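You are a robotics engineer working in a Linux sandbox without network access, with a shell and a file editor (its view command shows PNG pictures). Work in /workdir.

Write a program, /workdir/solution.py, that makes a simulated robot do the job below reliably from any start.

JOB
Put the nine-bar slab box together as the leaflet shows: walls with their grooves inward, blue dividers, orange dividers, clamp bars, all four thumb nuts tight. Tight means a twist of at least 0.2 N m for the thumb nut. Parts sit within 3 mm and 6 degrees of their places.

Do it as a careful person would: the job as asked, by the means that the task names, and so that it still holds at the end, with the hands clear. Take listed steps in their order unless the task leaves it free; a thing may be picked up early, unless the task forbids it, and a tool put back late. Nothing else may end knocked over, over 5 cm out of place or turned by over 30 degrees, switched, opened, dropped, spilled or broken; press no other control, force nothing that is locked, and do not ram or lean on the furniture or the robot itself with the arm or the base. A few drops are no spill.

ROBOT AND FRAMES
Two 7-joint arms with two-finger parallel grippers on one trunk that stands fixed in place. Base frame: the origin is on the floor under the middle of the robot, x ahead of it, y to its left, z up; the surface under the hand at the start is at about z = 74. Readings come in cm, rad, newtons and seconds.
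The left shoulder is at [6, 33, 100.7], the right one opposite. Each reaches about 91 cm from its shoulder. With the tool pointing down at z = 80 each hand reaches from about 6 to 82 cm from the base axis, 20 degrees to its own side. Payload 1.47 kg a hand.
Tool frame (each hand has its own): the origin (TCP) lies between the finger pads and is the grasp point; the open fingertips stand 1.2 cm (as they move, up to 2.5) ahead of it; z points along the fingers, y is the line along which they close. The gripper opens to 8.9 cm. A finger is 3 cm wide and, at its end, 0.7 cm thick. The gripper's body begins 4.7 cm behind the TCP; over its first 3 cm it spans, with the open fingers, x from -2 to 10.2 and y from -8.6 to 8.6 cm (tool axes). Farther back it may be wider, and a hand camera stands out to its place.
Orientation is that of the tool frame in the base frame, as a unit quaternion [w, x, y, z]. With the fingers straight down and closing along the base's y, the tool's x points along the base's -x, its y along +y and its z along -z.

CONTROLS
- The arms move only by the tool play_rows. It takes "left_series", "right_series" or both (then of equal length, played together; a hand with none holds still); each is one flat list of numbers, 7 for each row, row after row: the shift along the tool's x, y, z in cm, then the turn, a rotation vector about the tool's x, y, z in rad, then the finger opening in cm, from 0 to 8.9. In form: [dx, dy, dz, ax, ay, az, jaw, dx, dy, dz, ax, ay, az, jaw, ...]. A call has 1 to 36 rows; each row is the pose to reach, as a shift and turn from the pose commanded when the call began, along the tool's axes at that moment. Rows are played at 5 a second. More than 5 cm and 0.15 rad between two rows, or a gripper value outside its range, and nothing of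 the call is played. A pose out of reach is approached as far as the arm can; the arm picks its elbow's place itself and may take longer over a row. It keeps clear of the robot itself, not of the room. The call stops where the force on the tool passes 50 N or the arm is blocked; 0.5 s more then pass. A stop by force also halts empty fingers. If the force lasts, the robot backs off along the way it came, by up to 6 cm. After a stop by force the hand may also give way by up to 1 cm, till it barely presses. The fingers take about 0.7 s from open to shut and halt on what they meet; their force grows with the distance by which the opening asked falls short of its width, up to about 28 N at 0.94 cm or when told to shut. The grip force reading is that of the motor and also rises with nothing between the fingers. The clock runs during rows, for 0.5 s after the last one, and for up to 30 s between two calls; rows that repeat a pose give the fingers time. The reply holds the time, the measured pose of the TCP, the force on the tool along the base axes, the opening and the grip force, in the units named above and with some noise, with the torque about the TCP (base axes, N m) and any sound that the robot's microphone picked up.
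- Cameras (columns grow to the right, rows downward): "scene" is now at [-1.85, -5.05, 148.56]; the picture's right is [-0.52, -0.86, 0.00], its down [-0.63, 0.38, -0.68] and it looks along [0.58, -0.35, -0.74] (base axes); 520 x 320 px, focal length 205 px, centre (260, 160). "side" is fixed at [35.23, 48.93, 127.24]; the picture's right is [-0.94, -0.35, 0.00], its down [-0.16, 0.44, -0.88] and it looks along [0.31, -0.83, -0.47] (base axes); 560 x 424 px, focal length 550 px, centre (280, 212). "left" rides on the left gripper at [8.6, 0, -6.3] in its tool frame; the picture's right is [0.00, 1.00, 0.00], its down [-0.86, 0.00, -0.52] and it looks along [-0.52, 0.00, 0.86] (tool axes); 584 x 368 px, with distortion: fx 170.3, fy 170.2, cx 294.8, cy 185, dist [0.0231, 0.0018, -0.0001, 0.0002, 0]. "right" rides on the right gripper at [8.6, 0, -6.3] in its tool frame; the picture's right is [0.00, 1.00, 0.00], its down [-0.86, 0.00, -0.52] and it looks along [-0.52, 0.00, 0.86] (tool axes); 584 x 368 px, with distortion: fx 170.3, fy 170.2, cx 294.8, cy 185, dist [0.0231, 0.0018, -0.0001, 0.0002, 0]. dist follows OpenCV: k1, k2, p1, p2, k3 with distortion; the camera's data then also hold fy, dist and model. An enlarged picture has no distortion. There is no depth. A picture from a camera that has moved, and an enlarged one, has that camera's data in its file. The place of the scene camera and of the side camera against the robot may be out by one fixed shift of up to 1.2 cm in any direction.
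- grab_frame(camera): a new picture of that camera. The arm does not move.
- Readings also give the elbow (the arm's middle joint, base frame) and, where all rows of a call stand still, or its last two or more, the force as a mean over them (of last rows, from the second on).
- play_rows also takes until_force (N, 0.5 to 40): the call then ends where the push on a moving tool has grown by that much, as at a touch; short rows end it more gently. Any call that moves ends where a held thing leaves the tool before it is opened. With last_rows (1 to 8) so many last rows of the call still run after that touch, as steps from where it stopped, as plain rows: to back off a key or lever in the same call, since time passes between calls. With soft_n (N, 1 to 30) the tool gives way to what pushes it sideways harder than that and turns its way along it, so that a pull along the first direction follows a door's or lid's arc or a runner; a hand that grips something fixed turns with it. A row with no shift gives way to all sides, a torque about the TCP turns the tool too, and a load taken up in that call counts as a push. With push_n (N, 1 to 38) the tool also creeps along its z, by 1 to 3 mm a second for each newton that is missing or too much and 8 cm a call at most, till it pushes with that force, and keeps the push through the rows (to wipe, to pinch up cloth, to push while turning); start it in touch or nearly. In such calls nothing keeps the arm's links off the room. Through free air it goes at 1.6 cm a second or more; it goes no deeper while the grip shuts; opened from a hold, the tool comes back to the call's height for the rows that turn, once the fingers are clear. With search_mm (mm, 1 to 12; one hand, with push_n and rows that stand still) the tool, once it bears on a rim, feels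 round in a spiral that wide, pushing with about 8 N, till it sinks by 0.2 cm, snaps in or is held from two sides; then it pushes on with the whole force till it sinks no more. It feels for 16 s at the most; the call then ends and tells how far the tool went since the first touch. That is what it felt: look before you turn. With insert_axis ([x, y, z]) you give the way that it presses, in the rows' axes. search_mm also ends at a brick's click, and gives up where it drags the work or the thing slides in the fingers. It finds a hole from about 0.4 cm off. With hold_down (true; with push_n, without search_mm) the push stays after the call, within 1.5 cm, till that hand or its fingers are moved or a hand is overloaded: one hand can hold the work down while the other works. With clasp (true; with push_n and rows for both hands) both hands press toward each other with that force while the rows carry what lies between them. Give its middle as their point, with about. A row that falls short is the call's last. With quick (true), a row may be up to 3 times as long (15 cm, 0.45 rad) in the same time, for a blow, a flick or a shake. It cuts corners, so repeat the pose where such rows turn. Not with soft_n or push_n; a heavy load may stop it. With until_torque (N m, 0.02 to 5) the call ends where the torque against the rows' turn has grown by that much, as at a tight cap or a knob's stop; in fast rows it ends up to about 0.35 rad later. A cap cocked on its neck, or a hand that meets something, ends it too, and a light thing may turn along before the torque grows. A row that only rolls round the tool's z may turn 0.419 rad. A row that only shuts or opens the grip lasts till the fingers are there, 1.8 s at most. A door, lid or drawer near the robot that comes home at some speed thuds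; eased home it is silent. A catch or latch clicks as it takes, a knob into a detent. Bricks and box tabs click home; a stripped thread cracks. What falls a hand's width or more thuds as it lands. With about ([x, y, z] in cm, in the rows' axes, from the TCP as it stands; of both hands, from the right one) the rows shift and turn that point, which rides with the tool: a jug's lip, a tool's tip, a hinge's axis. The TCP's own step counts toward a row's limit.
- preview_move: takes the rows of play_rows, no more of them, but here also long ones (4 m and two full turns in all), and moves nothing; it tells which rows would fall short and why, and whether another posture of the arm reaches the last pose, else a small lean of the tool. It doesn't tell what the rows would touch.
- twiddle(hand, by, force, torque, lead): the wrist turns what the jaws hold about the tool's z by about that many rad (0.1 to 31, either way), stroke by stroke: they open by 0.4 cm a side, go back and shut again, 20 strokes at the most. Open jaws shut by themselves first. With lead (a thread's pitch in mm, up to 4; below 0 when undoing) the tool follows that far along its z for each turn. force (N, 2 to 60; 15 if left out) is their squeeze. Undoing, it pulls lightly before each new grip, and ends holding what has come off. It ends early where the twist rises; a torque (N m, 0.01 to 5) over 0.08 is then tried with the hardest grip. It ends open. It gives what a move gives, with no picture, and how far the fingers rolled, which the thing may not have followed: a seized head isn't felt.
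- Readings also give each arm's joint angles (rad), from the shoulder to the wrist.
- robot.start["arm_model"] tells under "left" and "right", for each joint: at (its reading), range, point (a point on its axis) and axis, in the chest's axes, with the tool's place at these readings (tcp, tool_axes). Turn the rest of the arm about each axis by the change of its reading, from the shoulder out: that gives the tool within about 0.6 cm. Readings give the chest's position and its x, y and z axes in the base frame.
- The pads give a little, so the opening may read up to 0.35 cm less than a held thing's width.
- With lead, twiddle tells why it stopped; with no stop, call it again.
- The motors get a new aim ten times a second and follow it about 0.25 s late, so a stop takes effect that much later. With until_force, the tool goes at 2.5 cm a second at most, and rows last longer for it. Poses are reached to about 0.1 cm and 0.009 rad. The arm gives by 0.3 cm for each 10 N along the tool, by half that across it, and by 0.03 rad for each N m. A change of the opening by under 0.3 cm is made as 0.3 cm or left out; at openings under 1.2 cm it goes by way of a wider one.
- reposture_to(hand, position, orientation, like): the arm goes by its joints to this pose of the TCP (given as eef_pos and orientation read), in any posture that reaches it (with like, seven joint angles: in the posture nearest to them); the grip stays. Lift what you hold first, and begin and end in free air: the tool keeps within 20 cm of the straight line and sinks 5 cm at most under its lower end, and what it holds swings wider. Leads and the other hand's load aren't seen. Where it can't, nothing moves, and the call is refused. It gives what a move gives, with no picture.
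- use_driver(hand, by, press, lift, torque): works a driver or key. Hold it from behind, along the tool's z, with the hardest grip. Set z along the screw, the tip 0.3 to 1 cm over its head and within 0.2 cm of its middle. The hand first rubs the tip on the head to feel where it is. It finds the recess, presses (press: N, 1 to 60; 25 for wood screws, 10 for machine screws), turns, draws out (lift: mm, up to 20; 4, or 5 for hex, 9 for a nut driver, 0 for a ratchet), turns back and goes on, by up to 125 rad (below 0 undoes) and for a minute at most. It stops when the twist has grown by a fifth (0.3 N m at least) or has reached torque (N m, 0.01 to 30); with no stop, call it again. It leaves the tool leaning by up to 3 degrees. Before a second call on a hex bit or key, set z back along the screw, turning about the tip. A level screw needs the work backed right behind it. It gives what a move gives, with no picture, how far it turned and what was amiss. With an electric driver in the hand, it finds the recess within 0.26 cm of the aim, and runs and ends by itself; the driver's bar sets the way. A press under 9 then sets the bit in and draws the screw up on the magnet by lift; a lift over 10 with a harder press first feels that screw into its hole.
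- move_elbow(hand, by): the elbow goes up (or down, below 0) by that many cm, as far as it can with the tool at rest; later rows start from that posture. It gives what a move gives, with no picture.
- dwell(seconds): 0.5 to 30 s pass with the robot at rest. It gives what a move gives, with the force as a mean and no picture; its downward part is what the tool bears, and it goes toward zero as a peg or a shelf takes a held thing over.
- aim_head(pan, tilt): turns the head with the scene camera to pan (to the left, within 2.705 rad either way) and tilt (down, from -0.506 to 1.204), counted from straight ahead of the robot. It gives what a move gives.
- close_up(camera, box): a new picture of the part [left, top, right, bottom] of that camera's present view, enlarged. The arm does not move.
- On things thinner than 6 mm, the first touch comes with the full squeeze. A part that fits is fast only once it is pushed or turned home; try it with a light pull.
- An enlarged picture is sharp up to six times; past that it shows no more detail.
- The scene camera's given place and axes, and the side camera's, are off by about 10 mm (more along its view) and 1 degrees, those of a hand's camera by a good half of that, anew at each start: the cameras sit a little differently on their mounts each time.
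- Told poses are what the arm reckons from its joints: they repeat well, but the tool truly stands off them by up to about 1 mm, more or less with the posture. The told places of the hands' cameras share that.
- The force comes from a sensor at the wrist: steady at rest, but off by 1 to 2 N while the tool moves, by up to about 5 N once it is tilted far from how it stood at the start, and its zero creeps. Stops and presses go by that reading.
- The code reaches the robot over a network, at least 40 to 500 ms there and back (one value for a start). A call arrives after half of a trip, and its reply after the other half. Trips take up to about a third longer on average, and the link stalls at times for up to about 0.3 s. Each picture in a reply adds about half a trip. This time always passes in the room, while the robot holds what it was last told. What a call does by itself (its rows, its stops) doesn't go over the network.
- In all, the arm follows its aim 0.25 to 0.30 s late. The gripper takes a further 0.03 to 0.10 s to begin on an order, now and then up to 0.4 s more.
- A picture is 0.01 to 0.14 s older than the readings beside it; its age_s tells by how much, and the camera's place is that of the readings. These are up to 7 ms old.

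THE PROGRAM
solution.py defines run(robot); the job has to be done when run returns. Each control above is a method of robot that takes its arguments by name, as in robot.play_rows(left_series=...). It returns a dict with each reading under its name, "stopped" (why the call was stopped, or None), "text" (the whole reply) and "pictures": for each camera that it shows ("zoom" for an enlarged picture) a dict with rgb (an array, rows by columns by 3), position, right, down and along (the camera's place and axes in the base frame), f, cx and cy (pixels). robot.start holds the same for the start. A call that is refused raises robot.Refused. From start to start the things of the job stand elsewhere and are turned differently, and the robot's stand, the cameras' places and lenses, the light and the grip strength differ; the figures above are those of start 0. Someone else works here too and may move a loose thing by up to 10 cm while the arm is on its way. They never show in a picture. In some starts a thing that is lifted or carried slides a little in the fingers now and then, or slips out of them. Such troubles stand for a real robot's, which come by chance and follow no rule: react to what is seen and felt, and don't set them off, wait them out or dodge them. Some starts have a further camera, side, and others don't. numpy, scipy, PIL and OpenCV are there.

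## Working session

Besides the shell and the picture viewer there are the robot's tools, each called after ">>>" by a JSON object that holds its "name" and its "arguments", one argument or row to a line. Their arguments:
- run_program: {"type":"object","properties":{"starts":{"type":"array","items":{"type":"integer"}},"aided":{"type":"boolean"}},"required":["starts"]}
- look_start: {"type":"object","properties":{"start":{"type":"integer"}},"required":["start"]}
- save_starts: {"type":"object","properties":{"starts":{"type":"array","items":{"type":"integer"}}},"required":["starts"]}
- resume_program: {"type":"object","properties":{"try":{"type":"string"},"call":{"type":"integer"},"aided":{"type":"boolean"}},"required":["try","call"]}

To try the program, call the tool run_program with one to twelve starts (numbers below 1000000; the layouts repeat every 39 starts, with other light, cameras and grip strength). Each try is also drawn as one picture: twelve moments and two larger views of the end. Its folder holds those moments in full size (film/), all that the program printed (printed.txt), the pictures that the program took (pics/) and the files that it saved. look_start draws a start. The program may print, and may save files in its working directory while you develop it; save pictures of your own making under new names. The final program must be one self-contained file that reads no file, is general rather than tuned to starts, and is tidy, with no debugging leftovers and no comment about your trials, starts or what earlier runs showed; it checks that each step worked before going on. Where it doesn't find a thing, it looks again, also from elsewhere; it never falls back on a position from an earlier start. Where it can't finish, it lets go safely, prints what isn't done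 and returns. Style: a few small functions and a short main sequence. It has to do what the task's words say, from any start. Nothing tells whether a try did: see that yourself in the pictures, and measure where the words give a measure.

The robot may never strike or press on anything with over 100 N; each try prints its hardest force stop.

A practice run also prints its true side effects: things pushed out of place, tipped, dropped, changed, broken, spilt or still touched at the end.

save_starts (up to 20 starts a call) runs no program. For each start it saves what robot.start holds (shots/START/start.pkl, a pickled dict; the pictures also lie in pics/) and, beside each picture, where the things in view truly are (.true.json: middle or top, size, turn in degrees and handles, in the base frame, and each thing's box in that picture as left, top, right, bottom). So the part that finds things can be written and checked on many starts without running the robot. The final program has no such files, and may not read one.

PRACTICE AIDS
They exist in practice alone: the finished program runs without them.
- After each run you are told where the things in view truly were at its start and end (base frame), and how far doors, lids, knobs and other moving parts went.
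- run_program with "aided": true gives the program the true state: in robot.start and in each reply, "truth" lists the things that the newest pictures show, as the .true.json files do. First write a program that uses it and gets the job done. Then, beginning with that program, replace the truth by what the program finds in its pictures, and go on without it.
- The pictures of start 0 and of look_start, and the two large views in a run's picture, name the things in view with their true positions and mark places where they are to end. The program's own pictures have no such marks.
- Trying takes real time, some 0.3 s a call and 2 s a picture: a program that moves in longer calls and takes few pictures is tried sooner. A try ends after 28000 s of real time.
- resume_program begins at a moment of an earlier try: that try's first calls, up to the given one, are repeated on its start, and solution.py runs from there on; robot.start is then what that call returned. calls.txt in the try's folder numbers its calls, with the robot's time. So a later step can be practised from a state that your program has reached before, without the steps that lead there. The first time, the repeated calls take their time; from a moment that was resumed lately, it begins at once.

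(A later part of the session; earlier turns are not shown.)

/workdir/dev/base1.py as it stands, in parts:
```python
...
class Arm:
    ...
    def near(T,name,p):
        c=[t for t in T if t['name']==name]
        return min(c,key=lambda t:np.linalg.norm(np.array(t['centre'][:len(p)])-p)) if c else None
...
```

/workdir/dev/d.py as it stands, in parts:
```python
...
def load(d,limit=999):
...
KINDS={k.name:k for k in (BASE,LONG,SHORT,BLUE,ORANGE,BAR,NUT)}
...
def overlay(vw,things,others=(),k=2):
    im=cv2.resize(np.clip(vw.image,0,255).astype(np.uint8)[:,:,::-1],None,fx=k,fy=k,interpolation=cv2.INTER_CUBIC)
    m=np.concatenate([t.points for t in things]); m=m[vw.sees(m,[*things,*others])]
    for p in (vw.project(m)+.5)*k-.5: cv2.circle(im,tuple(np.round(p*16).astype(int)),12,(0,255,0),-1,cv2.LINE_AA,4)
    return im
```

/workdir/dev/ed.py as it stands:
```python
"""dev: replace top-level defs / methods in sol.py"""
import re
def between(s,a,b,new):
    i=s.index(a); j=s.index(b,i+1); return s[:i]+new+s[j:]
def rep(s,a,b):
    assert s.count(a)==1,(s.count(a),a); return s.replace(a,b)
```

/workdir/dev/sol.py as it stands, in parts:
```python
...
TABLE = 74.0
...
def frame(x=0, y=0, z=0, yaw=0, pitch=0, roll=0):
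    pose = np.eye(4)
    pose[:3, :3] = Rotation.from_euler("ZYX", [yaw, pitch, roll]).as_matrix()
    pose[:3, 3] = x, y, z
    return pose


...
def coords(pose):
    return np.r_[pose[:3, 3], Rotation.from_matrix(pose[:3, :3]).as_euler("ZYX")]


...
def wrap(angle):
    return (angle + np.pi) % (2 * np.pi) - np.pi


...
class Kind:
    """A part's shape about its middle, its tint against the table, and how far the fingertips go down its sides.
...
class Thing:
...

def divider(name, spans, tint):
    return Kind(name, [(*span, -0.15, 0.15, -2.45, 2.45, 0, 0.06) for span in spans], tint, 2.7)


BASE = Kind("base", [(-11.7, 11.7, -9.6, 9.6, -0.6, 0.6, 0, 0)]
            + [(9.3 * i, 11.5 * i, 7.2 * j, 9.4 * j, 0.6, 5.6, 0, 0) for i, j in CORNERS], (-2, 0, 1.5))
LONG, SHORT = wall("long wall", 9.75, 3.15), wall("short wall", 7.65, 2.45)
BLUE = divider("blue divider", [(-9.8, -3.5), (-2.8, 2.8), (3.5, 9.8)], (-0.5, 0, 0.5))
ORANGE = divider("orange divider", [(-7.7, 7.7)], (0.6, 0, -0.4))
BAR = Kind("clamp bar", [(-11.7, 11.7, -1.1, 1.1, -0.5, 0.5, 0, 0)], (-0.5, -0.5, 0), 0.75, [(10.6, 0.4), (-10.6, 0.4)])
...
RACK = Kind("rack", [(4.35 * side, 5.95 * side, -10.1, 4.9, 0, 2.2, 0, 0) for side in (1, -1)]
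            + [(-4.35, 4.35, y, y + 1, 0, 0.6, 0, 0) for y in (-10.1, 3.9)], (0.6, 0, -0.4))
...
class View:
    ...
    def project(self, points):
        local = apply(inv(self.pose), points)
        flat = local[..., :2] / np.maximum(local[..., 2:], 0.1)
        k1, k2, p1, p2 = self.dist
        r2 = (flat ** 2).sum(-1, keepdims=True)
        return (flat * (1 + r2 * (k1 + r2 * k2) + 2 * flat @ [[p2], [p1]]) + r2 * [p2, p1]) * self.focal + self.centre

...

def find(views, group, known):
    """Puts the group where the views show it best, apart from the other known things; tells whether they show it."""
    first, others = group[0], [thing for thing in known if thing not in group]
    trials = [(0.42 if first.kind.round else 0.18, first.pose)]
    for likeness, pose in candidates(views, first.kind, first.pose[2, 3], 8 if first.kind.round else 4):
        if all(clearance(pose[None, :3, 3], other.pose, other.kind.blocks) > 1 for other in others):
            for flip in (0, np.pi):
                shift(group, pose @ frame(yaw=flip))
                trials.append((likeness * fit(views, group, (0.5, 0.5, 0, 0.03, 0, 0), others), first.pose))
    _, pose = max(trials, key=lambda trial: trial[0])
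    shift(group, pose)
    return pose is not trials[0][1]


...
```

>>> {"name": "run_program", "arguments": {
  "starts": [46,47,48,49,52,53,54,55,56,57],
  "aided": true
}}

```text
start 46: the program ran to its end; ended at 544 s after 385 calls; force stops 0; side effects: none; picture: runs/022_start46/film.png
truly, at the start (base frame, cm): slab box base middle [70.1, -28.4, 78.1], turned -90.0 degrees; long wall middle [68.9, -11.7, 77.1], turned 0.0 degrees; long wall middle [68.9, -45.1, 77.1], turned -180.0 degrees; short wall middle [68.9, -7.4, 77.1], turned 0.0 degrees; short wall middle [68.9, -49.4, 77.1], turned -180.0 degrees; blue divider middle [68.9, -3.4, 77.1], turned 0.0 degrees; blue divider middle [68.9, -53.4, 77.1], turned -180.0 degrees; orange divider middle [68.9, 0.1, 77.1], turned 0.0 degrees; orange divider middle [68.9, -56.9, 77.1], turned -180.0 degrees; clamp bar middle [54.2, -33.7, 74.5], turned -96.0 degrees; clamp bar middle [44.5, -43.1, 74.5], turned 110.0 degrees; thumb nut middle [79.4, 4.2, 74.6], turned -73.0 degrees; thumb nut middle [48.3, -15.1, 74.6], turned 98.0 degrees; thumb nut middle [54.8, -62.0, 74.6], turned -139.0 degrees; thumb nut middle [77.9, -61.4, 74.6], turned -136.0 degrees; green soap strip middle [54.9, 9.8, 74.7], turned 0.0 degrees
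truly, at the end (base frame, cm): slab box base middle [67.0, -28.4, 78.1], turned -90.0 degrees; long wall middle [74.8, -28.4, 77.7], turned -90.0 degrees; long wall middle [59.2, -28.4, 77.7], turned 90.0 degrees; short wall middle [71.4, -9.4, 77.0], turned 1.0 degrees; short wall middle [66.6, -35.0, 78.3], turned 180.0 degrees; blue divider middle [68.9, -3.4, 77.1], turned 0.0 degrees; blue divider middle [68.9, -53.4, 77.1], turned -180.0 degrees; orange divider middle [67.6, 5.0, 74.1], turned -3.0 degrees; orange divider middle [66.4, -40.9, 75.8], turned -173.0 degrees; clamp bar middle [54.2, -33.7, 74.5], turned -96.0 degrees; clamp bar middle [44.5, -43.1, 74.5], turned 110.0 degrees; thumb nut middle [79.4, 4.2, 74.6], turned -73.0 degrees; thumb nut middle [48.3, -15.1, 74.6], turned 98.0 degrees; thumb nut middle [54.8, -62.0, 74.6], turned -139.0 degrees; green soap strip middle [54.9, 9.8, 74.7], turned 0.0 degrees; blue soap strip middle [68.4, 10.3, 74.7], turned 1.0 degrees
short wall [66.6, -35.0, 78.3] 180.0 90 from [ 63. -31. 179.]
short wall [71.4, -9.4, 77.0] 1.0 90 from [ 67. -17.   0.]
orange divider [66.4, -40.9, 75.8] -173.0 46 from [ 65. -38. 179.]
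orange divider [67.6, 5.0, 74.1] -3.0 90 from [68. -6.  0.]

start 47: the program ran to its end; ended at 322 s after 225 calls; force stops 0; side effects: none; picture: runs/022_start47/film.png
truly, at the start (base frame, cm): slab box base middle [69.0, -32.8, 78.1], turned -95.0 degrees; long wall middle [68.9, -16.7, 77.1], turned 0.0 degrees; long wall middle [68.9, -50.1, 77.1], turned -180.0 degrees; short wall middle [68.9, -12.4, 77.1], turned 0.0 degrees; short wall middle [68.9, -54.4, 77.1], turned -180.0 degrees; blue divider middle [68.9, -8.4, 77.1], turned 0.0 degrees; blue divider middle [68.9, -58.4, 77.1], turned -180.0 degrees; orange divider middle [68.9, -4.9, 77.1], turned 0.0 degrees; orange divider middle [68.9, -61.9, 77.1], turned -180.0 degrees; clamp bar middle [38.8, -31.4, 74.5], turned -102.0 degrees; clamp bar middle [54.0, -32.3, 74.5], turned -92.0 degrees; thumb nut middle [57.9, -12.1, 74.6], turned 36.0 degrees; thumb nut middle [51.3, -6.0, 74.6], turned 111.0 degrees; thumb nut middle [41.0, -54.2, 74.6], turned -177.0 degrees; thumb nut middle [63.5, -67.0, 74.6], turned 89.0 degrees; green soap strip middle [54.9, 4.8, 74.7], turned 0.0 degrees
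truly, at the end (base frame, cm): slab box base middle [69.0, -32.8, 78.1], turned -95.0 degrees; long wall middle [61.2, -32.0, 77.7], turned 85.0 degrees; long wall middle [68.8, -38.3, 75.8], turned -106.0 degrees; short wall middle [68.9, -12.4, 77.1], turned 0.0 degrees; short wall middle [68.9, -54.4, 77.1], turned -180.0 degrees; blue divider middle [72.7, -21.6, 76.0], turned 26.0 degrees; blue divider middle [73.4, -37.5, 76.2], turned -135.0 degrees; orange divider middle [68.9, -4.9, 77.1], turned 0.0 degrees; orange divider middle [68.9, -61.9, 77.1], turned -180.0 degrees; clamp bar middle [38.8, -31.4, 74.5], turned -102.0 degrees; clamp bar middle [54.0, -32.3, 74.5], turned -92.0 degrees; thumb nut middle [57.9, -12.1, 74.6], turned 36.0 degrees; thumb nut middle [51.3, -6.0, 74.6], turned 111.0 degrees; thumb nut middle [41.0, -54.2, 74.6], turned -177.0 degrees; thumb nut middle [63.5, -67.0, 74.6], turned 89.0 degrees; slab box leaflet middle [91.7, -33.6, 87.3], turned -92.0 degrees
long wall [68.8, -38.3, 75.8] -106.0 90 from [ 71. -37. -96.]
blue divider [72.7, -21.6, 76.0] 26.0 107 from [ 70. -24.  51.]
blue divider [73.4, -37.5, 76.2] -135.0 99 from [  72.  -37. -114.]

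start 48: the program crashed; ended at 207 s after 124 calls; force stops 0; side effects: sm side0 is still touched; picture: runs/022_start48/film.png
truly, at the start (base frame, cm): slab box base middle [70.2, -29.4, 78.1], turned -92.0 degrees; long wall middle [68.9, -11.7, 77.1], turned 0.0 degrees; long wall middle [68.9, -45.1, 77.1], turned -180.0 degrees; short wall middle [68.9, -7.4, 77.1], turned 0.0 degrees; short wall middle [68.9, -49.4, 77.1], turned -180.0 degrees; blue divider middle [68.9, -3.4, 77.1], turned 0.0 degrees; blue divider middle [68.9, -53.4, 77.1], turned -180.0 degrees; orange divider middle [68.9, 0.1, 77.1], turned 0.0 degrees; orange divider middle [68.9, -56.9, 77.1], turned -180.0 degrees; clamp bar middle [57.0, -27.3, 74.5], turned -88.0 degrees; clamp bar middle [52.3, -28.4, 74.5], turned -87.0 degrees; thumb nut middle [52.4, -55.7, 74.6], turned 138.0 degrees; thumb nut middle [41.9, -19.3, 74.6], turned 154.0 degrees; thumb nut middle [41.5, -46.2, 74.6], turned -124.0 degrees; thumb nut middle [47.9, -46.0, 74.6], turned -153.0 degrees; green soap strip middle [54.9, 40.3, 74.7], turned -1.0 degrees
truly, at the end (base frame, cm): slab box base middle [70.2, -29.4, 78.1], turned -92.0 degrees; long wall middle [65.9, -26.1, 90.8], turned -92.0 degrees; long wall middle [62.5, -29.2, 77.7], turned 88.0 degrees; short wall middle [68.9, -7.4, 77.1], turned 0.0 degrees; short wall middle [68.9, -49.4, 77.1], turned -180.0 degrees; blue divider middle [68.9, -3.4, 77.1], turned 0.0 degrees; blue divider middle [68.9, -53.4, 77.1], turned -180.0 degrees; orange divider middle [68.9, 0.1, 77.1], turned 0.0 degrees; orange divider middle [68.9, -56.9, 77.1], turned -180.0 degrees; clamp bar middle [57.0, -27.3, 74.5], turned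 -88.0 degrees; clamp bar middle [52.3, -28.4, 74.5], turned -87.0 degrees; thumb nut middle [52.4, -55.7, 74.6], turned 138.0 degrees; thumb nut middle [41.9, -19.3, 74.6], turned 154.0 degrees; thumb nut middle [41.5, -46.2, 74.6], turned -124.0 degrees; thumb nut middle [47.9, -46.0, 74.6], turned -153.0 degrees; slab box leaflet middle [92.8, -28.6, 87.3], turned -87.0 degrees
Traceback (most recent call last):
  File "solution.py", line 9, in run
    job.add(kind,place)
    ~~~~~~~^^^^^^^^^^^^
  File "/workdir/dev/runner.py", line 34, in g
    try: r=f(self,*a,**k)
           ~^^^^^^^^^^^^^
  File "/workdir/dev/sol.py", line 731, in add
    if thing and self.attempt(thing, place):
                 ~~~~~~~~~~~~^^^^^^^^^^^^^^
  File "/workdir/dev/runner.py", line 34, in g
    try: r=f(self,*a,**k)
           ~^^^^^^^^^^^^^
  File "/workdir/dev/sol.py", line 703, in attempt
    elif self.insert(thing.kind, place, self.grasp(thing, arm, grip)):
         ~~~~~~~~~~~^^^^^^^^^^^^^^^^^^^^^^^^^^^^^^^^^^^^^^^^^^^^^^^^^
  File "/workdir/dev/sol.py", line 634, in insert
    arm.travel(at_height(goal, CRUISE))
    ~~~~~~~~~~^^^^^^^^^^^^^^^^^^^^^^^^^
  File "/workdir/dev/sol.py", line 418, in travel
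    if self.call("reposture_to", hand=self.hand, position=goal[:3, 3].tolist(), like=angles.tolist(),
       ~~~~~~~~~^^^^^^^^^^^^^^^^^^^^^^^^^^^^^^^^^^^^^^^^^^^^^^^^^^^^^^^^^^^^^^^^^^^^^^^^^^^^^^^^^^^^^
  File "/workdir/dev/sol.py", line 359, in call
    self.reply = getattr(self.robot, control)(**arguments)
                 ~~~~~~~~~~~~~~~~~~~~~~~~~~~~^^^^^^^^^^^^^
  File "/workdir/dev/spy.py", line 14, in call
    try: r=getattr(s.robot,name)(**kw)
           ~~~~~~~~~~~~~~~~~~~~~^^^^^^
Refused: it found no way there; nothing moved

start 49: the program ran to its end; ended at 464 s after 346 calls; force stops 0; side effects: none; picture: runs/022_start49/film.png
truly, at the start (base frame, cm): slab box base middle [68.4, -29.9, 78.1], turned -82.0 degrees; long wall middle [68.9, -11.7, 77.1], turned 0.0 degrees; long wall middle [68.9, -45.1, 77.1], turned -180.0 degrees; short wall middle [68.9, -7.4, 77.1], turned 0.0 degrees; short wall middle [68.9, -49.4, 77.1], turned -180.0 degrees; blue divider middle [68.9, -3.4, 77.1], turned 0.0 degrees; blue divider middle [68.9, -53.4, 77.1], turned -180.0 degrees; orange divider middle [68.9, 0.1, 77.1], turned 0.0 degrees; orange divider middle [68.9, -56.9, 77.1], turned -180.0 degrees; clamp bar middle [42.7, -5.1, 74.5], turned 59.0 degrees; clamp bar middle [35.6, -45.5, 74.5], turned -73.0 degrees; thumb nut middle [59.2, 5.2, 74.6], turned -38.0 degrees; thumb nut middle [48.1, -19.0, 74.6], turned 153.0 degrees; thumb nut middle [45.3, -54.9, 74.6], turned -92.0 degrees; thumb nut middle [63.4, -67.2, 74.6], turned 139.0 degrees; green soap strip middle [54.9, 9.8, 74.7], turned 0.0 degrees
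truly, at the end (base frame, cm): slab box base middle [64.4, -30.1, 78.1], turned -82.0 degrees; long wall middle [72.2, -28.9, 77.7], turned -82.0 degrees; long wall middle [56.6, -31.1, 77.7], turned 98.0 degrees; short wall middle [68.7, -7.4, 77.1], turned 0.0 degrees; short wall middle [67.2, -52.6, 78.9], turned 180.0 degrees; blue divider middle [68.9, -3.4, 77.1], turned 0.0 degrees; blue divider middle [68.9, -53.5, 77.1], turned -180.0 degrees; orange divider middle [69.0, 0.1, 77.1], turned 0.0 degrees; orange divider middle [72.3, -46.7, 76.5], turned 178.0 degrees; clamp bar middle [42.7, -5.1, 74.5], turned 59.0 degrees; clamp bar middle [35.6, -45.5, 74.5], turned -73.0 degrees; thumb nut middle [59.2, 5.2, 74.6], turned -38.0 degrees; thumb nut middle [48.1, -19.0, 74.6], turned 153.0 degrees; thumb nut middle [45.3, -54.9, 74.6], turned -92.0 degrees; thumb nut middle [63.4, -67.2, 74.6], turned 139.0 degrees; blue soap strip middle [68.4, 10.3, 74.7], turned 1.0 degrees
short wall [67.3, -52.6, 78.9] -180.0 22 from [  67.  -45. -179.]
short wall [68.7, -7.4, 77.1] 0.0 0 from [69. -7. -0.]
orange divider [72.3, -46.7, 76.5] 178.0 90 from [  66.  -48. -177.]
orange divider [69.0, 0.1, 77.1] 0.0 0 from [69. -0. -0.]

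start 52: the program crashed; ended at 141 s after 84 calls; force stops 0; side effects: sm side0 is still touched; picture: runs/022_start52/film.png
truly, at the start (base frame, cm): slab box base middle [70.5, -27.4, 78.1], turned -86.0 degrees; long wall middle [68.9, -11.7, 77.1], turned 0.0 degrees; long wall middle [68.9, -45.1, 77.1], turned -180.0 degrees; short wall middle [68.9, -7.4, 77.1], turned 0.0 degrees; short wall middle [68.9, -49.4, 77.1], turned -180.0 degrees; blue divider middle [68.9, -3.4, 77.1], turned 0.0 degrees; blue divider middle [68.9, -53.4, 77.1], turned -180.0 degrees; orange divider middle [68.9, 0.1, 77.1], turned 0.0 degrees; orange divider middle [68.9, -56.9, 77.1], turned -180.0 degrees; clamp bar middle [45.4, -18.5, 74.5], turned 172.0 degrees; clamp bar middle [52.1, -46.0, 74.5], turned -92.0 degrees; thumb nut middle [53.5, -6.5, 74.6], turned 86.0 degrees; thumb nut middle [42.3, -5.5, 74.6], turned -134.0 degrees; thumb nut middle [41.9, -44.7, 74.6], turned 160.0 degrees; thumb nut middle [41.9, -39.0, 74.6], turned 28.0 degrees; green soap strip middle [54.9, 9.8, 74.7], turned 0.0 degrees
truly, at the end (base frame, cm): slab box base middle [70.5, -27.4, 78.1], turned -86.0 degrees; long wall middle [65.3, -24.8, 90.8], turned -86.0 degrees; long wall middle [62.7, -27.8, 77.7], turned 94.0 degrees; short wall middle [68.9, -7.4, 77.1], turned 0.0 degrees; short wall middle [68.9, -49.4, 77.1], turned -180.0 degrees; blue divider middle [68.9, -3.4, 77.1], turned 0.0 degrees; blue divider middle [68.9, -53.4, 77.1], turned -180.0 degrees; orange divider middle [68.9, 0.1, 77.1], turned 0.0 degrees; orange divider middle [68.9, -56.9, 77.1], turned -180.0 degrees; clamp bar middle [45.4, -18.5, 74.5], turned 172.0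 degrees; clamp bar middle [52.1, -46.0, 74.5], turned -92.0 degrees; thumb nut middle [53.5, -6.5, 74.6], turned 86.0 degrees; thumb nut middle [42.3, -5.5, 74.6], turned -134.0 degrees; thumb nut middle [41.9, -44.7, 74.6], turned 160.0 degrees; thumb nut middle [41.9, -39.0, 74.6], turned 28.0 degrees; slab box leaflet middle [92.9, -28.2, 87.3], turned -92.0 degrees
Traceback (most recent call last):
  File "solution.py", line 9, in run
    job.add(kind,place)
    ~~~~~~~^^^^^^^^^^^^
  File "/workdir/dev/runner.py", line 34, in g
    try: r=f(self,*a,**k)
           ~^^^^^^^^^^^^^
  File "/workdir/dev/sol.py", line 731, in add
    if thing and self.attempt(thing, place):
                 ~~~~~~~~~~~~^^^^^^^^^^^^^^
  File "/workdir/dev/runner.py", line 34, in g
    try: r=f(self,*a,**k)
           ~^^^^^^^^^^^^^
  File "/workdir/dev/sol.py", line 703, in attempt
    elif self.insert(thing.kind, place, self.grasp(thing, arm, grip)):
         ~~~~~~~~~~~^^^^^^^^^^^^^^^^^^^^^^^^^^^^^^^^^^^^^^^^^^^^^^^^^
  File "/workdir/dev/sol.py", line 634, in insert
    arm.travel(at_height(goal, CRUISE))
    ~~~~~~~~~~^^^^^^^^^^^^^^^^^^^^^^^^^
  File "/workdir/dev/sol.py", line 418, in travel
    if self.call("reposture_to", hand=self.hand, position=goal[:3, 3].tolist(), like=angles.tolist(),
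       ~~~~~~~~~^^^^^^^^^^^^^^^^^^^^^^^^^^^^^^^^^^^^^^^^^^^^^^^^^^^^^^^^^^^^^^^^^^^^^^^^^^^^^^^^^^^^^
  File "/workdir/dev/sol.py", line 359, in call
    self.reply = getattr(self.robot, control)(**arguments)
                 ~~~~~~~~~~~~~~~~~~~~~~~~~~~~^^^^^^^^^^^^^
  File "/workdir/dev/spy.py", line 14, in call
    try: r=getattr(s.robot,name)(**kw)
           ~~~~~~~~~~~~~~~~~~~~~^^^^^^
Refused: it found no way there; nothing moved

start 53: the program crashed; ended at 149 s after 84 calls; force stops 0; side effects: sm side0 is still touched; picture: runs/022_start53/film.png
truly, at the start (base frame, cm): slab box base middle [71.4, -28.4, 78.1], turned -90.0 degrees; long wall middle [68.9, -11.7, 77.1], turned 0.0 degrees; long wall middle [68.9, -45.1, 77.1], turned -180.0 degrees; short wall middle [68.9, -7.4, 77.1], turned 0.0 degrees; short wall middle [68.9, -49.4, 77.1], turned -180.0 degrees; blue divider middle [68.9, -3.4, 77.1], turned 0.0 degrees; blue divider middle [68.9, -53.4, 77.1], turned -180.0 degrees; orange divider middle [68.9, 0.1, 77.1], turned 0.0 degrees; orange divider middle [68.9, -56.9, 77.1], turned -180.0 degrees; clamp bar middle [46.0, -22.6, 74.5], turned -89.0 degrees; clamp bar middle [52.7, -36.1, 74.5], turned -92.0 degrees; thumb nut middle [81.3, 0.5, 74.6], turned -19.0 degrees; thumb nut middle [55.5, -20.5, 74.6], turned -56.0 degrees; thumb nut middle [61.1, -63.7, 74.6], turned -100.0 degrees; thumb nut middle [57.5, -29.0, 74.6], turned -113.0 degrees; green soap strip middle [54.9, 40.3, 74.7], turned -1.0 degrees
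truly, at the end (base frame, cm): slab box base middle [71.4, -28.4, 78.1], turned -90.0 degrees; long wall middle [66.4, -25.4, 90.8], turned -90.0 degrees; long wall middle [63.6, -28.4, 77.7], turned 90.0 degrees; short wall middle [68.9, -7.4, 77.1], turned 0.0 degrees; short wall middle [68.9, -49.4, 77.1], turned -180.0 degrees; blue divider middle [68.9, -3.4, 77.1], turned 0.0 degrees; blue divider middle [68.9, -53.4, 77.1], turned -180.0 degrees; orange divider middle [68.9, 0.1, 77.1], turned 0.0 degrees; orange divider middle [68.9, -56.9, 77.1], turned -180.0 degrees; clamp bar middle [46.0, -22.6, 74.5], turned -89.0 degrees; clamp bar middle [52.7, -36.1, 74.5], turned -92.0 degrees; thumb nut middle [81.3, 0.5, 74.6], turned -19.0 degrees; thumb nut middle [55.5, -20.5, 74.6], turned -56.0 degrees; thumb nut middle [61.1, -63.7, 74.6], turned -100.0 degrees; thumb nut middle [57.5, -29.0, 74.6], turned -113.0 degrees; slab box leaflet middle [93.0, -28.4, 87.3], turned -90.0 degrees
Traceback (most recent call last):
  File "solution.py", line 9, in run
    job.add(kind,place)
    ~~~~~~~^^^^^^^^^^^^
  File "/workdir/dev/runner.py", line 34, in g
    try: r=f(self,*a,**k)
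           ~^^^^^^^^^^^^^
  File "/workdir/dev/sol.py", line 731, in add
    if thing and self.attempt(thing, place):
                 ~~~~~~~~~~~~^^^^^^^^^^^^^^
  File "/workdir/dev/runner.py", line 34, in g
    try: r=f(self,*a,**k)
           ~^^^^^^^^^^^^^
  File "/workdir/dev/sol.py", line 703, in attempt
    elif self.insert(thing.kind, place, self.grasp(thing, arm, grip)):
         ~~~~~~~~~~~^^^^^^^^^^^^^^^^^^^^^^^^^^^^^^^^^^^^^^^^^^^^^^^^^
  File "/workdir/dev/sol.py", line 634, in insert
    arm.travel(at_height(goal, CRUISE))
    ~~~~~~~~~~^^^^^^^^^^^^^^^^^^^^^^^^^
  File "/workdir/dev/sol.py", line 418, in travel
    if self.call("reposture_to", hand=self.hand, position=goal[:3, 3].tolist(), like=angles.tolist(),
       ~~~~~~~~~^^^^^^^^^^^^^^^^^^^^^^^^^^^^^^^^^^^^^^^^^^^^^^^^^^^^^^^^^^^^^^^^^^^^^^^^^^^^^^^^^^^^^
  File "/workdir/dev/sol.py", line 359, in call
    self.reply = getattr(self.robot, control)(**arguments)
                 ~~~~~~~~~~~~~~~~~~~~~~~~~~~~^^^^^^^^^^^^^
  File "/workdir/dev/spy.py", line 14, in call
    try: r=getattr(s.robot,name)(**kw)
           ~~~~~~~~~~~~~~~~~~~~~^^^^^^
Refused: it found no way there; nothing moved

start 54: the program ran to its end; ended at 320 s after 225 calls; force stops 0; side effects: none; picture: runs/022_start54/film.png
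truly, at the start (base frame, cm): slab box base middle [71.4, -28.4, 78.1], turned -90.0 degrees; long wall middle [68.9, -11.7, 77.1], turned 0.0 degrees; long wall middle [68.9, -45.1, 77.1], turned -180.0 degrees; short wall middle [68.9, -7.4, 77.1], turned 0.0 degrees; short wall middle [68.9, -49.4, 77.1], turned -180.0 degrees; blue divider middle [68.9, -3.4, 77.1], turned 0.0 degrees; blue divider middle [68.9, -53.4, 77.1], turned -180.0 degrees; orange divider middle [68.9, 0.1, 77.1], turned 0.0 degrees; orange divider middle [68.9, -56.9, 77.1], turned -180.0 degrees; clamp bar middle [56.2, -27.9, 74.5], turned 98.0 degrees; clamp bar middle [46.9, -14.3, 74.5], turned -95.0 degrees; thumb nut middle [59.0, 4.8, 74.6], turned 41.0 degrees; thumb nut middle [44.5, -42.7, 74.6], turned 151.0 degrees; thumb nut middle [78.9, -61.9, 74.6], turned -18.0 degrees; thumb nut middle [59.2, -63.3, 74.6], turned 12.0 degrees; green soap strip middle [54.9, 9.8, 74.7], turned 0.0 degrees
truly, at the end (base frame, cm): slab box base middle [71.4, -28.4, 78.1], turned -90.0 degrees; long wall middle [68.1, -20.4, 77.7], turned -77.0 degrees; long wall middle [63.7, -28.4, 77.7], turned 90.0 degrees; short wall middle [68.9, -7.4, 77.1], turned 0.0 degrees; short wall middle [68.9, -49.4, 77.1], turned -180.0 degrees; blue divider middle [75.3, -20.1, 76.1], turned 85.0 degrees; blue divider middle [67.3, -41.8, 76.2], turned -173.0 degrees; orange divider middle [68.9, 0.1, 77.1], turned 0.0 degrees; orange divider middle [68.9, -56.9, 77.1], turned -180.0 degrees; clamp bar middle [56.2, -27.9, 74.5], turned 98.0 degrees; clamp bar middle [46.9, -14.3, 74.5], turned -95.0 degrees; thumb nut middle [59.0, 4.8, 74.6], turned 41.0 degrees; thumb nut middle [44.5,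 -42.7, 74.6], turned 151.0 degrees; thumb nut middle [59.2, -63.3, 74.6], turned 12.0 degrees; slab box leaflet middle [93.4, -27.7, 87.3], turned -89.0 degrees; blue soap strip middle [68.4, 10.3, 74.7], turned 1.0 degrees
long wall [68.1, -20.4, 77.7] -77.0 0 from [ 68. -22. -90.]
blue divider [67.3, -41.8, 76.2] -173.0 107 from [  69.  -42. -135.]
blue divider [75.3, -20.1, 76.1] 85.0 90 from [ 72. -23.  71.]

start 55: the program crashed; ended at 143 s after 85 calls; force stops 0; side effects: sm side0 is still touched; picture: runs/022_start55/film.png
truly, at the start (base frame, cm): slab box base middle [71.1, -28.3, 78.1], turned 86.0 degrees; long wall middle [68.9, -11.7, 77.1], turned 0.0 degrees; long wall middle [68.9, -45.1, 77.1], turned -180.0 degrees; short wall middle [68.9, -7.4, 77.1], turned 0.0 degrees; short wall middle [68.9, -49.4, 77.1], turned -180.0 degrees; blue divider middle [68.9, -3.4, 77.1], turned 0.0 degrees; blue divider middle [68.9, -53.4, 77.1], turned -180.0 degrees; orange divider middle [68.9, 0.1, 77.1], turned 0.0 degrees; orange divider middle [68.9, -56.9, 77.1], turned -180.0 degrees; clamp bar middle [57.4, -28.4, 74.5], turned -90.0 degrees; clamp bar middle [41.2, -36.4, 74.5], turned -126.0 degrees; thumb nut middle [47.4, -8.8, 74.6], turned -14.0 degrees; thumb nut middle [47.8, -1.3, 74.6], turned 154.0 degrees; thumb nut middle [52.2, -63.9, 74.6], turned 48.0 degrees; thumb nut middle [46.8, -60.1, 74.6], turned 89.0 degrees; green soap strip middle [54.9, 9.8, 74.7], turned 0.0 degrees
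truly, at the end (base frame, cm): slab box base middle [71.1, -28.3, 78.1], turned 86.0 degrees; long wall middle [66.3, -25.0, 90.8], turned -94.0 degrees; long wall middle [63.3, -27.8, 77.7], turned 86.0 degrees; short wall middle [68.9, -7.4, 77.1], turned 0.0 degrees; short wall middle [68.9, -49.4, 77.1], turned -180.0 degrees; blue divider middle [68.9, -3.4, 77.1], turned 0.0 degrees; blue divider middle [68.9, -53.4, 77.1], turned -180.0 degrees; orange divider middle [68.9, 0.1, 77.1], turned 0.0 degrees; orange divider middle [68.9, -56.9, 77.1], turned -180.0 degrees; clamp bar middle [57.4, -28.4, 74.5], turned -90.0 degrees; clamp bar middle [41.2, -36.4, 74.5], turned -126.0 degrees; thumb nut middle [47.4, -8.8, 74.6], turned -14.0 degrees; thumb nut middle [47.8, -1.3, 74.6], turned 154.0 degrees; thumb nut middle [52.2, -63.9, 74.6], turned 48.0 degrees; thumb nut middle [46.8, -60.1, 74.6], turned 89.0 degrees; slab box leaflet middle [93.8, -27.0, 87.3], turned -90.0 degrees
Traceback (most recent call last):
  File "solution.py", line 9, in run
    job.add(kind,place)
    ~~~~~~~^^^^^^^^^^^^
  File "/workdir/dev/runner.py", line 34, in g
    try: r=f(self,*a,**k)
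           ~^^^^^^^^^^^^^
  File "/workdir/dev/sol.py", line 731, in add
    if thing and self.attempt(thing, place):
                 ~~~~~~~~~~~~^^^^^^^^^^^^^^
  File "/workdir/dev/runner.py", line 34, in g
    try: r=f(self,*a,**k)
           ~^^^^^^^^^^^^^
  File "/workdir/dev/sol.py", line 703, in attempt
    elif self.insert(thing.kind, place, self.grasp(thing, arm, grip)):
         ~~~~~~~~~~~^^^^^^^^^^^^^^^^^^^^^^^^^^^^^^^^^^^^^^^^^^^^^^^^^
  File "/workdir/dev/sol.py", line 634, in insert
    arm.travel(at_height(goal, CRUISE))
    ~~~~~~~~~~^^^^^^^^^^^^^^^^^^^^^^^^^
  File "/workdir/dev/sol.py", line 418, in travel
    if self.call("reposture_to", hand=self.hand, position=goal[:3, 3].tolist(), like=angles.tolist(),
       ~~~~~~~~~^^^^^^^^^^^^^^^^^^^^^^^^^^^^^^^^^^^^^^^^^^^^^^^^^^^^^^^^^^^^^^^^^^^^^^^^^^^^^^^^^^^^^
  File "/workdir/dev/sol.py", line 359, in call
    self.reply = getattr(self.robot, control)(**arguments)
                 ~~~~~~~~~~~~~~~~~~~~~~~~~~~~^^^^^^^^^^^^^
  File "/workdir/dev/spy.py", line 14, in call
    try: r=getattr(s.robot,name)(**kw)
           ~~~~~~~~~~~~~~~~~~~~~^^^^^^
Refused: it found no way there; nothing moved

start 56: the program crashed; ended at 149 s after 85 calls; force stops 0; side effects: sm side1 is still touched; picture: runs/022_start56/film.png
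truly, at the start (base frame, cm): slab box base middle [69.7, -37.3, 78.1], turned -90.0 degrees; long wall middle [68.9, -21.7, 77.1], turned 0.0 degrees; long wall middle [68.9, -55.1, 77.1], turned -180.0 degrees; short wall middle [68.9, -17.4, 77.1], turned 0.0 degrees; short wall middle [68.9, -59.4, 77.1], turned -180.0 degrees; blue divider middle [68.9, -13.4, 77.1], turned 0.0 degrees; blue divider middle [68.9, -63.4, 77.1], turned -180.0 degrees; orange divider middle [68.9, -9.9, 77.1], turned 0.0 degrees; orange divider middle [68.9, -66.9, 77.1], turned -180.0 degrees; clamp bar middle [54.6, -42.8, 74.5], turned -91.0 degrees; clamp bar middle [44.8, -20.2, 74.5], turned -28.0 degrees; thumb nut middle [50.1, -10.2, 74.6], turned 52.0 degrees; thumb nut middle [42.5, -49.0, 74.6], turned -31.0 degrees; thumb nut middle [46.7, -44.0, 74.6], turned -81.0 degrees; thumb nut middle [53.4, -62.2, 74.6], turned -137.0 degrees; green soap strip middle [54.9, -0.2, 74.7], turned 0.0 degrees
truly, at the end (base frame, cm): slab box base middle [69.7, -37.3, 78.1], turned -90.0 degrees; long wall middle [61.8, -37.3, 77.7], turned 90.0 degrees; long wall middle [74.3, -40.3, 90.9], turned -90.0 degrees; short wall middle [68.9, -17.4, 77.1], turned 0.0 degrees; short wall middle [68.9, -59.4, 77.1], turned -180.0 degrees; blue divider middle [68.9, -13.4, 77.1], turned 0.0 degrees; blue divider middle [68.9, -63.4, 77.1], turned -180.0 degrees; orange divider middle [68.9, -9.9, 77.1], turned 0.0 degrees; orange divider middle [68.9, -66.9, 77.1], turned -180.0 degrees; clamp bar middle [54.6, -42.8, 74.5], turned -91.0 degrees; clamp bar middle [44.8, -20.2, 74.5], turned -28.0 degrees; thumb nut middle [50.1, -10.2, 74.6], turned 52.0 degrees; thumb nut middle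 [42.5, -49.0, 74.6], turned -31.0 degrees; thumb nut middle [46.7, -44.0, 74.6], turned -81.0 degrees; thumb nut middle [53.4, -62.2, 74.6], turned -137.0 degrees; slab box leaflet middle [91.9, -42.6, 87.3], turned -90.0 degrees
Traceback (most recent call last):
  File "solution.py", line 9, in run
    job.add(kind,place)
    ~~~~~~~^^^^^^^^^^^^
  File "/workdir/dev/runner.py", line 34, in g
    try: r=f(self,*a,**k)
           ~^^^^^^^^^^^^^
  File "/workdir/dev/sol.py", line 731, in add
    if thing and self.attempt(thing, place):
                 ~~~~~~~~~~~~^^^^^^^^^^^^^^
  File "/workdir/dev/runner.py", line 34, in g
    try: r=f(self,*a,**k)
           ~^^^^^^^^^^^^^
  File "/workdir/dev/sol.py", line 703, in attempt
    elif self.insert(thing.kind, place, self.grasp(thing, arm, grip)):
         ~~~~~~~~~~~^^^^^^^^^^^^^^^^^^^^^^^^^^^^^^^^^^^^^^^^^^^^^^^^^
  File "/workdir/dev/sol.py", line 634, in insert
    arm.travel(at_height(goal, CRUISE))
    ~~~~~~~~~~^^^^^^^^^^^^^^^^^^^^^^^^^
  File "/workdir/dev/sol.py", line 418, in travel
    if self.call("reposture_to", hand=self.hand, position=goal[:3, 3].tolist(), like=angles.tolist(),
       ~~~~~~~~~^^^^^^^^^^^^^^^^^^^^^^^^^^^^^^^^^^^^^^^^^^^^^^^^^^^^^^^^^^^^^^^^^^^^^^^^^^^^^^^^^^^^^
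  File "/workdir/dev/sol.py", line 359, in call
    self.reply = getattr(self.robot, control)(**arguments)
                 ~~~~~~~~~~~~~~~~~~~~~~~~~~~~^^^^^^^^^^^^^
  File "/workdir/dev/spy.py", line 14, in call
    try: r=getattr(s.robot,name)(**kw)
           ~~~~~~~~~~~~~~~~~~~~~^^^^^^
Refused: it found no way there; nothing moved

start 57: the program ran to its end; ended at 336 s after 224 calls; force stops 0; side effects: none; picture: runs/022_start57/film.png
truly, at the start (base frame, cm): slab box base middle [71.1, -26.9, 78.1], turned 84.0 degrees; long wall middle [68.9, -11.7, 77.1], turned 0.0 degrees; long wall middle [68.9, -45.1, 77.1], turned -180.0 degrees; short wall middle [68.9, -7.4, 77.1], turned 0.0 degrees; short wall middle [68.9, -49.4, 77.1], turned -180.0 degrees; blue divider middle [68.9, -3.4, 77.1], turned 0.0 degrees; blue divider middle [68.9, -53.4, 77.1], turned -180.0 degrees; orange divider middle [68.9, 0.1, 77.1], turned 0.0 degrees; orange divider middle [68.9, -56.9, 77.1], turned -180.0 degrees; clamp bar middle [57.4, -28.4, 74.5], turned -90.0 degrees; clamp bar middle [50.2, -27.9, 74.5], turned -77.0 degrees; thumb nut middle [53.1, -1.9, 74.6], turned 21.0 degrees; thumb nut middle [38.6, -21.5, 74.6], turned -165.0 degrees; thumb nut middle [50.9, -50.0, 74.6], turned -27.0 degrees; thumb nut middle [38.7, -38.9, 74.6], turned -102.0 degrees; green soap strip middle [54.9, 40.3, 74.7], turned -1.0 degrees
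truly, at the end (base frame, cm): slab box base middle [71.1, -26.9, 78.1], turned 84.0 degrees; long wall middle [72.8, -21.0, 77.7], turned -88.0 degrees; long wall middle [63.4, -26.0, 77.7], turned 84.0 degrees; short wall middle [68.9, -7.4, 77.1], turned 0.0 degrees; short wall middle [68.9, -49.4, 77.1], turned -180.0 degrees; blue divider middle [69.4, -5.8, 78.9], turned 5.0 degrees; blue divider middle [71.0, -39.3, 77.6], turned -111.0 degrees; orange divider middle [68.9, 0.1, 77.1], turned 0.0 degrees; orange divider middle [68.9, -56.9, 77.1], turned -180.0 degrees; clamp bar middle [57.4, -28.4, 74.5], turned -90.0 degrees; clamp bar middle [50.2, -27.9, 74.5], turned -77.0 degrees; thumb nut middle [53.1, -1.9, 74.6], turned 21.0 degrees; thumb nut middle [38.6, -21.5, 74.6], turned -165.0 degrees; thumb nut middle [50.9, -50.0, 74.6], turned -27.0 degrees; thumb nut middle [38.7, -38.9, 74.6], turned -102.0 degrees; blue soap strip middle [68.4, 10.3, 74.7], turned 1.0 degrees
long wall [72.8, -21.0, 77.7] -88.0 0 from [ 73. -21. -98.]
blue divider [71.0, -39.3, 77.6] -111.0 7 from [ 72. -36. -97.]
blue divider [69.4, -5.8, 78.9] 5.0 0 from [ 70. -11.  20.]
```

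```bash
cd /workdir/dev; cp ../solution.py drops1.py; cat > dr.py <<'E'
"""dev: dataset of dropped parts: cases(run glob) -> dict(views, known, kind, at, true)"""
from d import *
import glob
KINDS['rack']=RACK
def cases(pat):
    for d in sorted(glob.glob(f'/workdir/runs/{pat}')):
        fs=sorted(glob.glob(d+'/drop*.pkl'),key=lambda f:int(f.split('drop')[-1][:-4]))
        if not fs: continue
        V=load(d.split('/')[-1])
        for f in fs:
            st=pickle.load(open(f,'rb')); st['name']=d.split('/')[-1][-2:]+'_'+str(st['n0'])
            st['views']=[v for v in V if st['n0']<v.n<=st['n1']]; st['kind']=KINDS[st['kind']]; st['V']=V
            for k in('box','loose','racks'): st[k]=[Thing(KINDS[n],p) for n,p in st[k]]
            st['known']=st['box']+st['loose']+st['racks']; yield st
def crop(v,things,c,others=(),k=1.5,w=170,h=125):
    im=overlay(v,things,others,k) if things else cv2.resize(np.uint8(v.image[:,:,::-1]),None,fx=k,fy=k)
    u=(v.project(np.array(c,float))*k).astype(int)+300; im=cv2.copyMakeBorder(im,300,300,300,300,0); return im[u[1]-h:u[1]+h,u[0]-w:u[0]+w].copy()
def sheet(ims,names,cols=4,f='m1'):
    for im,n in zip(ims,names): cv2.putText(im,n,(3,14),0,.45,(0,0,255),1,cv2.LINE_AA)
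    ims=ims+[ims[0]*0]*(-len(ims)%cols); cv2.imwrite(f'/workdir/pics/{f}.png',np.vstack([np.hstack(ims[i:i+cols]) for i in range(0,len(ims),cols)]))
E
python - <<'E'
from dr import *
C=[c for c in cases('022_*')]
C=[c for c in C if c['true']['centre'][2]!=77.1]
sheet([crop(c['views'][-4],[],c['true']['centre']) for c in C],[c['name']+' '+c['kind'].name for c in C])
E
```

```text
022_start46 calib 3.2s [ 0.32 -0.29  0.31] [-0.71 -0.16  0.35]
022_start47 calib 3.2s [ 0.04 -0.04  2.15] [ 0.82 -0.58 -0.13]
022_start49 calib 3.4s [ 0.47  0.36 -0.01] [-0.41 -0.4   0.05]
022_start54 calib 3.2s [-0.21  0.91  0.2 ] [0.59 0.02 0.27]
022_start57 calib 3.3s [-0.1  -0.28  0.27] [-0.42 -0.17  0.  ]
```

View /workdir/pics/m1.png

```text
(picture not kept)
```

```bash
cd /workdir/dev; python - <<'E'
from ed import *
s=open('sol.py').read()
s=between(s,'def divider(','BASE = Kind','''def divider(name, half, slot, side, tint):
    """A divider with two slots in its upper (side 1) or lower (side -1) half."""
    tongues = ((-half, -slot - 0.2), (0.2 - slot, slot - 0.2), (slot + 0.2, half))
    blocks = [(-half, half, -0.15, 0.15, 0, -2.45 * side, 0, 0.06)] + [(*span, -0.15, 0.15, 0, 2.45 * side, 0.1, 0.06) for span in tongues]
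    return Kind(name, blocks[::-side], tint, 2.7)


''')
s=rep(s,'[(-9.8, -3.5), (-2.8, 2.8), (3.5, 9.8)], (-0.5','9.8, 3.15, 1, (-0.5')
s=rep(s,'[(-7.7, 7.7)], (0.6','7.7, 2.45, -1, (0.6')
s=rep(s,'''def find(views,''','''def tumbled(views, kind, near, others):
    """Poses in any attitude, not far from `near`, whose outline has the kind's tint inside and not outside; each with its score."""
    def likeness(trials):
        points = pairs @ Rotation.from_euler("ZYX", trials[:, 3:]).inv().as_matrix() + trials[:, None, :3]
        steps = (cv2.remap(feature, np.float32(view.project(points)), None, cv2.INTER_NEAREST, borderValue=np.nan)
                 for view, feature in zip(views, features))
        return np.mean([np.nan_to_num(np.tanh(4 * (step[:, ::2] - step[:, 1::2]))).mean(1) for step in steps], 0)

    across = np.eye(3)[1 + kind.half[1:].argmax()]
    rim = [(np.array([x, 0, 0]) + way, way) for x in np.linspace(-0.9, 0.9, 6) for way in (across, -across)]
    rim += [(y * across + way, way) for y in (-0.5, 0.5) for way in np.outer((1, -1), (1, 0, 0))]
    features = [cv2.blur(np.log(view.image + 15) @ np.float32(kind.tint), (3, 3)) for view in views]
    for (view, feature), other in product(zip(views, features), others):
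        if other.kind.tint == kind.tint and other.kind is not RACK:
            cv2.fillConvexPoly(feature, cv2.convexHull(np.int32(view.project(other.points).clip(-2000, 2000))), np.nan)
    dice, spread = np.random.default_rng(0), np.array([5, 5, 2.5, 0.35, 0.15, 1.5])
    trials = [*near[:2, 3], TABLE + 3.5, coords(near)[3], 0, 0] + spread * dice.normal(size=(30000, 6))
    for scale in 0.75 ** np.arange(12):
        pairs = np.array([kind.half * point + way * side * (0.4 + 0.7 * scale) for point, way in rim for side in (-1, 1)])
        scores = likeness(trials).reshape(40, -1)
        best = trials.reshape(40, -1, 6)[range(40), scores.argmax(1)]
        jitter = scale * dice.normal(size=(40, 60, 6)) * np.linspace(0, [1.5, 1.5, 1.5, 0.15, 0.15, 0.6], 60)
        trials = (best[:, None] + jitter).reshape(-1, 6)
    return [(scores[k].max(), frame(*best[k])) for k in np.argsort(-scores.max(1))]


def find(views,''')
open('sol.py','w').write(s)
E
cat > t10.py <<'E'
from dr import *
import sys
def e(p,t): return np.r_[p[:3,3]-t['centre'],np.degrees(wrap(coords(p)[3]-np.radians(t['yaw']))),np.degrees(np.arccos(abs(p[2,2])))-min(t['tilt'],180-t['tilt'])].round(1)
for c in cases('022_*'):
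    t=time.time(); R=tumbled(c['views'][:8],c['kind'],c['at'],c['known'])
    good=[norm(p[:3,3]-c['true']['centre'])<1.2 for s,p in R]
    print(c['name'],c['kind'].name[:6],'%.1fs'%(time.time()-t),'%.2f'%R[0][0],e(R[0][1],c['true']),'good',sum(good),'first',good.index(True) if any(good) else None,'bestbad %.2f'%max([s for (s,p),g in zip(R,good) if not g]+[0]))
E
python t10.py
```

```text
46_189 short  1.2s 0.47 [ 0.4  0.   0.1  1.3 -0.6] good 1 first 0 bestbad 0.47
46_242 short  1.1s 0.60 [-0.2  0.1  0.4  0.5 -9.2] good 26 first 0 bestbad 0.49
46_296 orange 1.2s 0.48 [-0.   0.2  0.1  1.3  7.7] good 38 first 0 bestbad 0.37
46_349 orange 1.1s 0.41 [-0.2 -0.   0.3 -0.4 -4.8] good 16 first 0 bestbad 0.29
47_83 long w 1.2s 0.62 [-0.   0.   0.5 -0.1 -1. ] good 31 first 0 bestbad 0.57
47_136 blue d 1.1s 0.54 [ 0.2  0.  -0.   0.8  9.2] good 38 first 0 bestbad 0.36
47_189 blue d 1.2s 0.55 [ 0.1 -0.  -0.1  0.6  4. ] good 30 first 0 bestbad 0.40
49_154 short  1.1s 0.57 [-0.  -0.1  0.1  0.4 15.5] good 22 first 0 bestbad 0.36
49_205 short  1.0s 0.42 [-0.   1.8  2.5  1.3 82.9] good 2 first 2 bestbad 0.42
49_259 orange 1.0s 0.54 [-0.1 -0.2  0.2  0.5 -5.6] good 39 first 0 bestbad 0.39
49_310 orange 1.0s 0.27 [-2.4 -1.7  4.   0.8 41.1] good 6 first 4 bestbad 0.27
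54_83 long w 1.1s 0.37 [-8.2 -5.4 -4.2 -6.7 73.9] good 1 first 14 bestbad 0.37
54_136 blue d 1.1s 0.58 [ 0.  -0.1  0.1  0.1  7.5] good 33 first 0 bestbad 0.36
54_189 blue d 1.1s 0.51 [-0.   0.1 -0.1 -0.4 -7.7] good 35 first 0 bestbad 0.42
57_82 long w 1.0s 0.49 [-0.   0.4 -0.  -1.3 13.5] good 12 first 0 bestbad 0.40
57_135 blue d 1.1s 0.39 [-0.  -0.5 -0.4 -0.1  5.6] good 19 first 0 bestbad 0.32
57_188 blue d 1.0s 0.32 [-0.1  0.   0.4  0.9  2.1] good 6 first 0 bestbad 0.27
```

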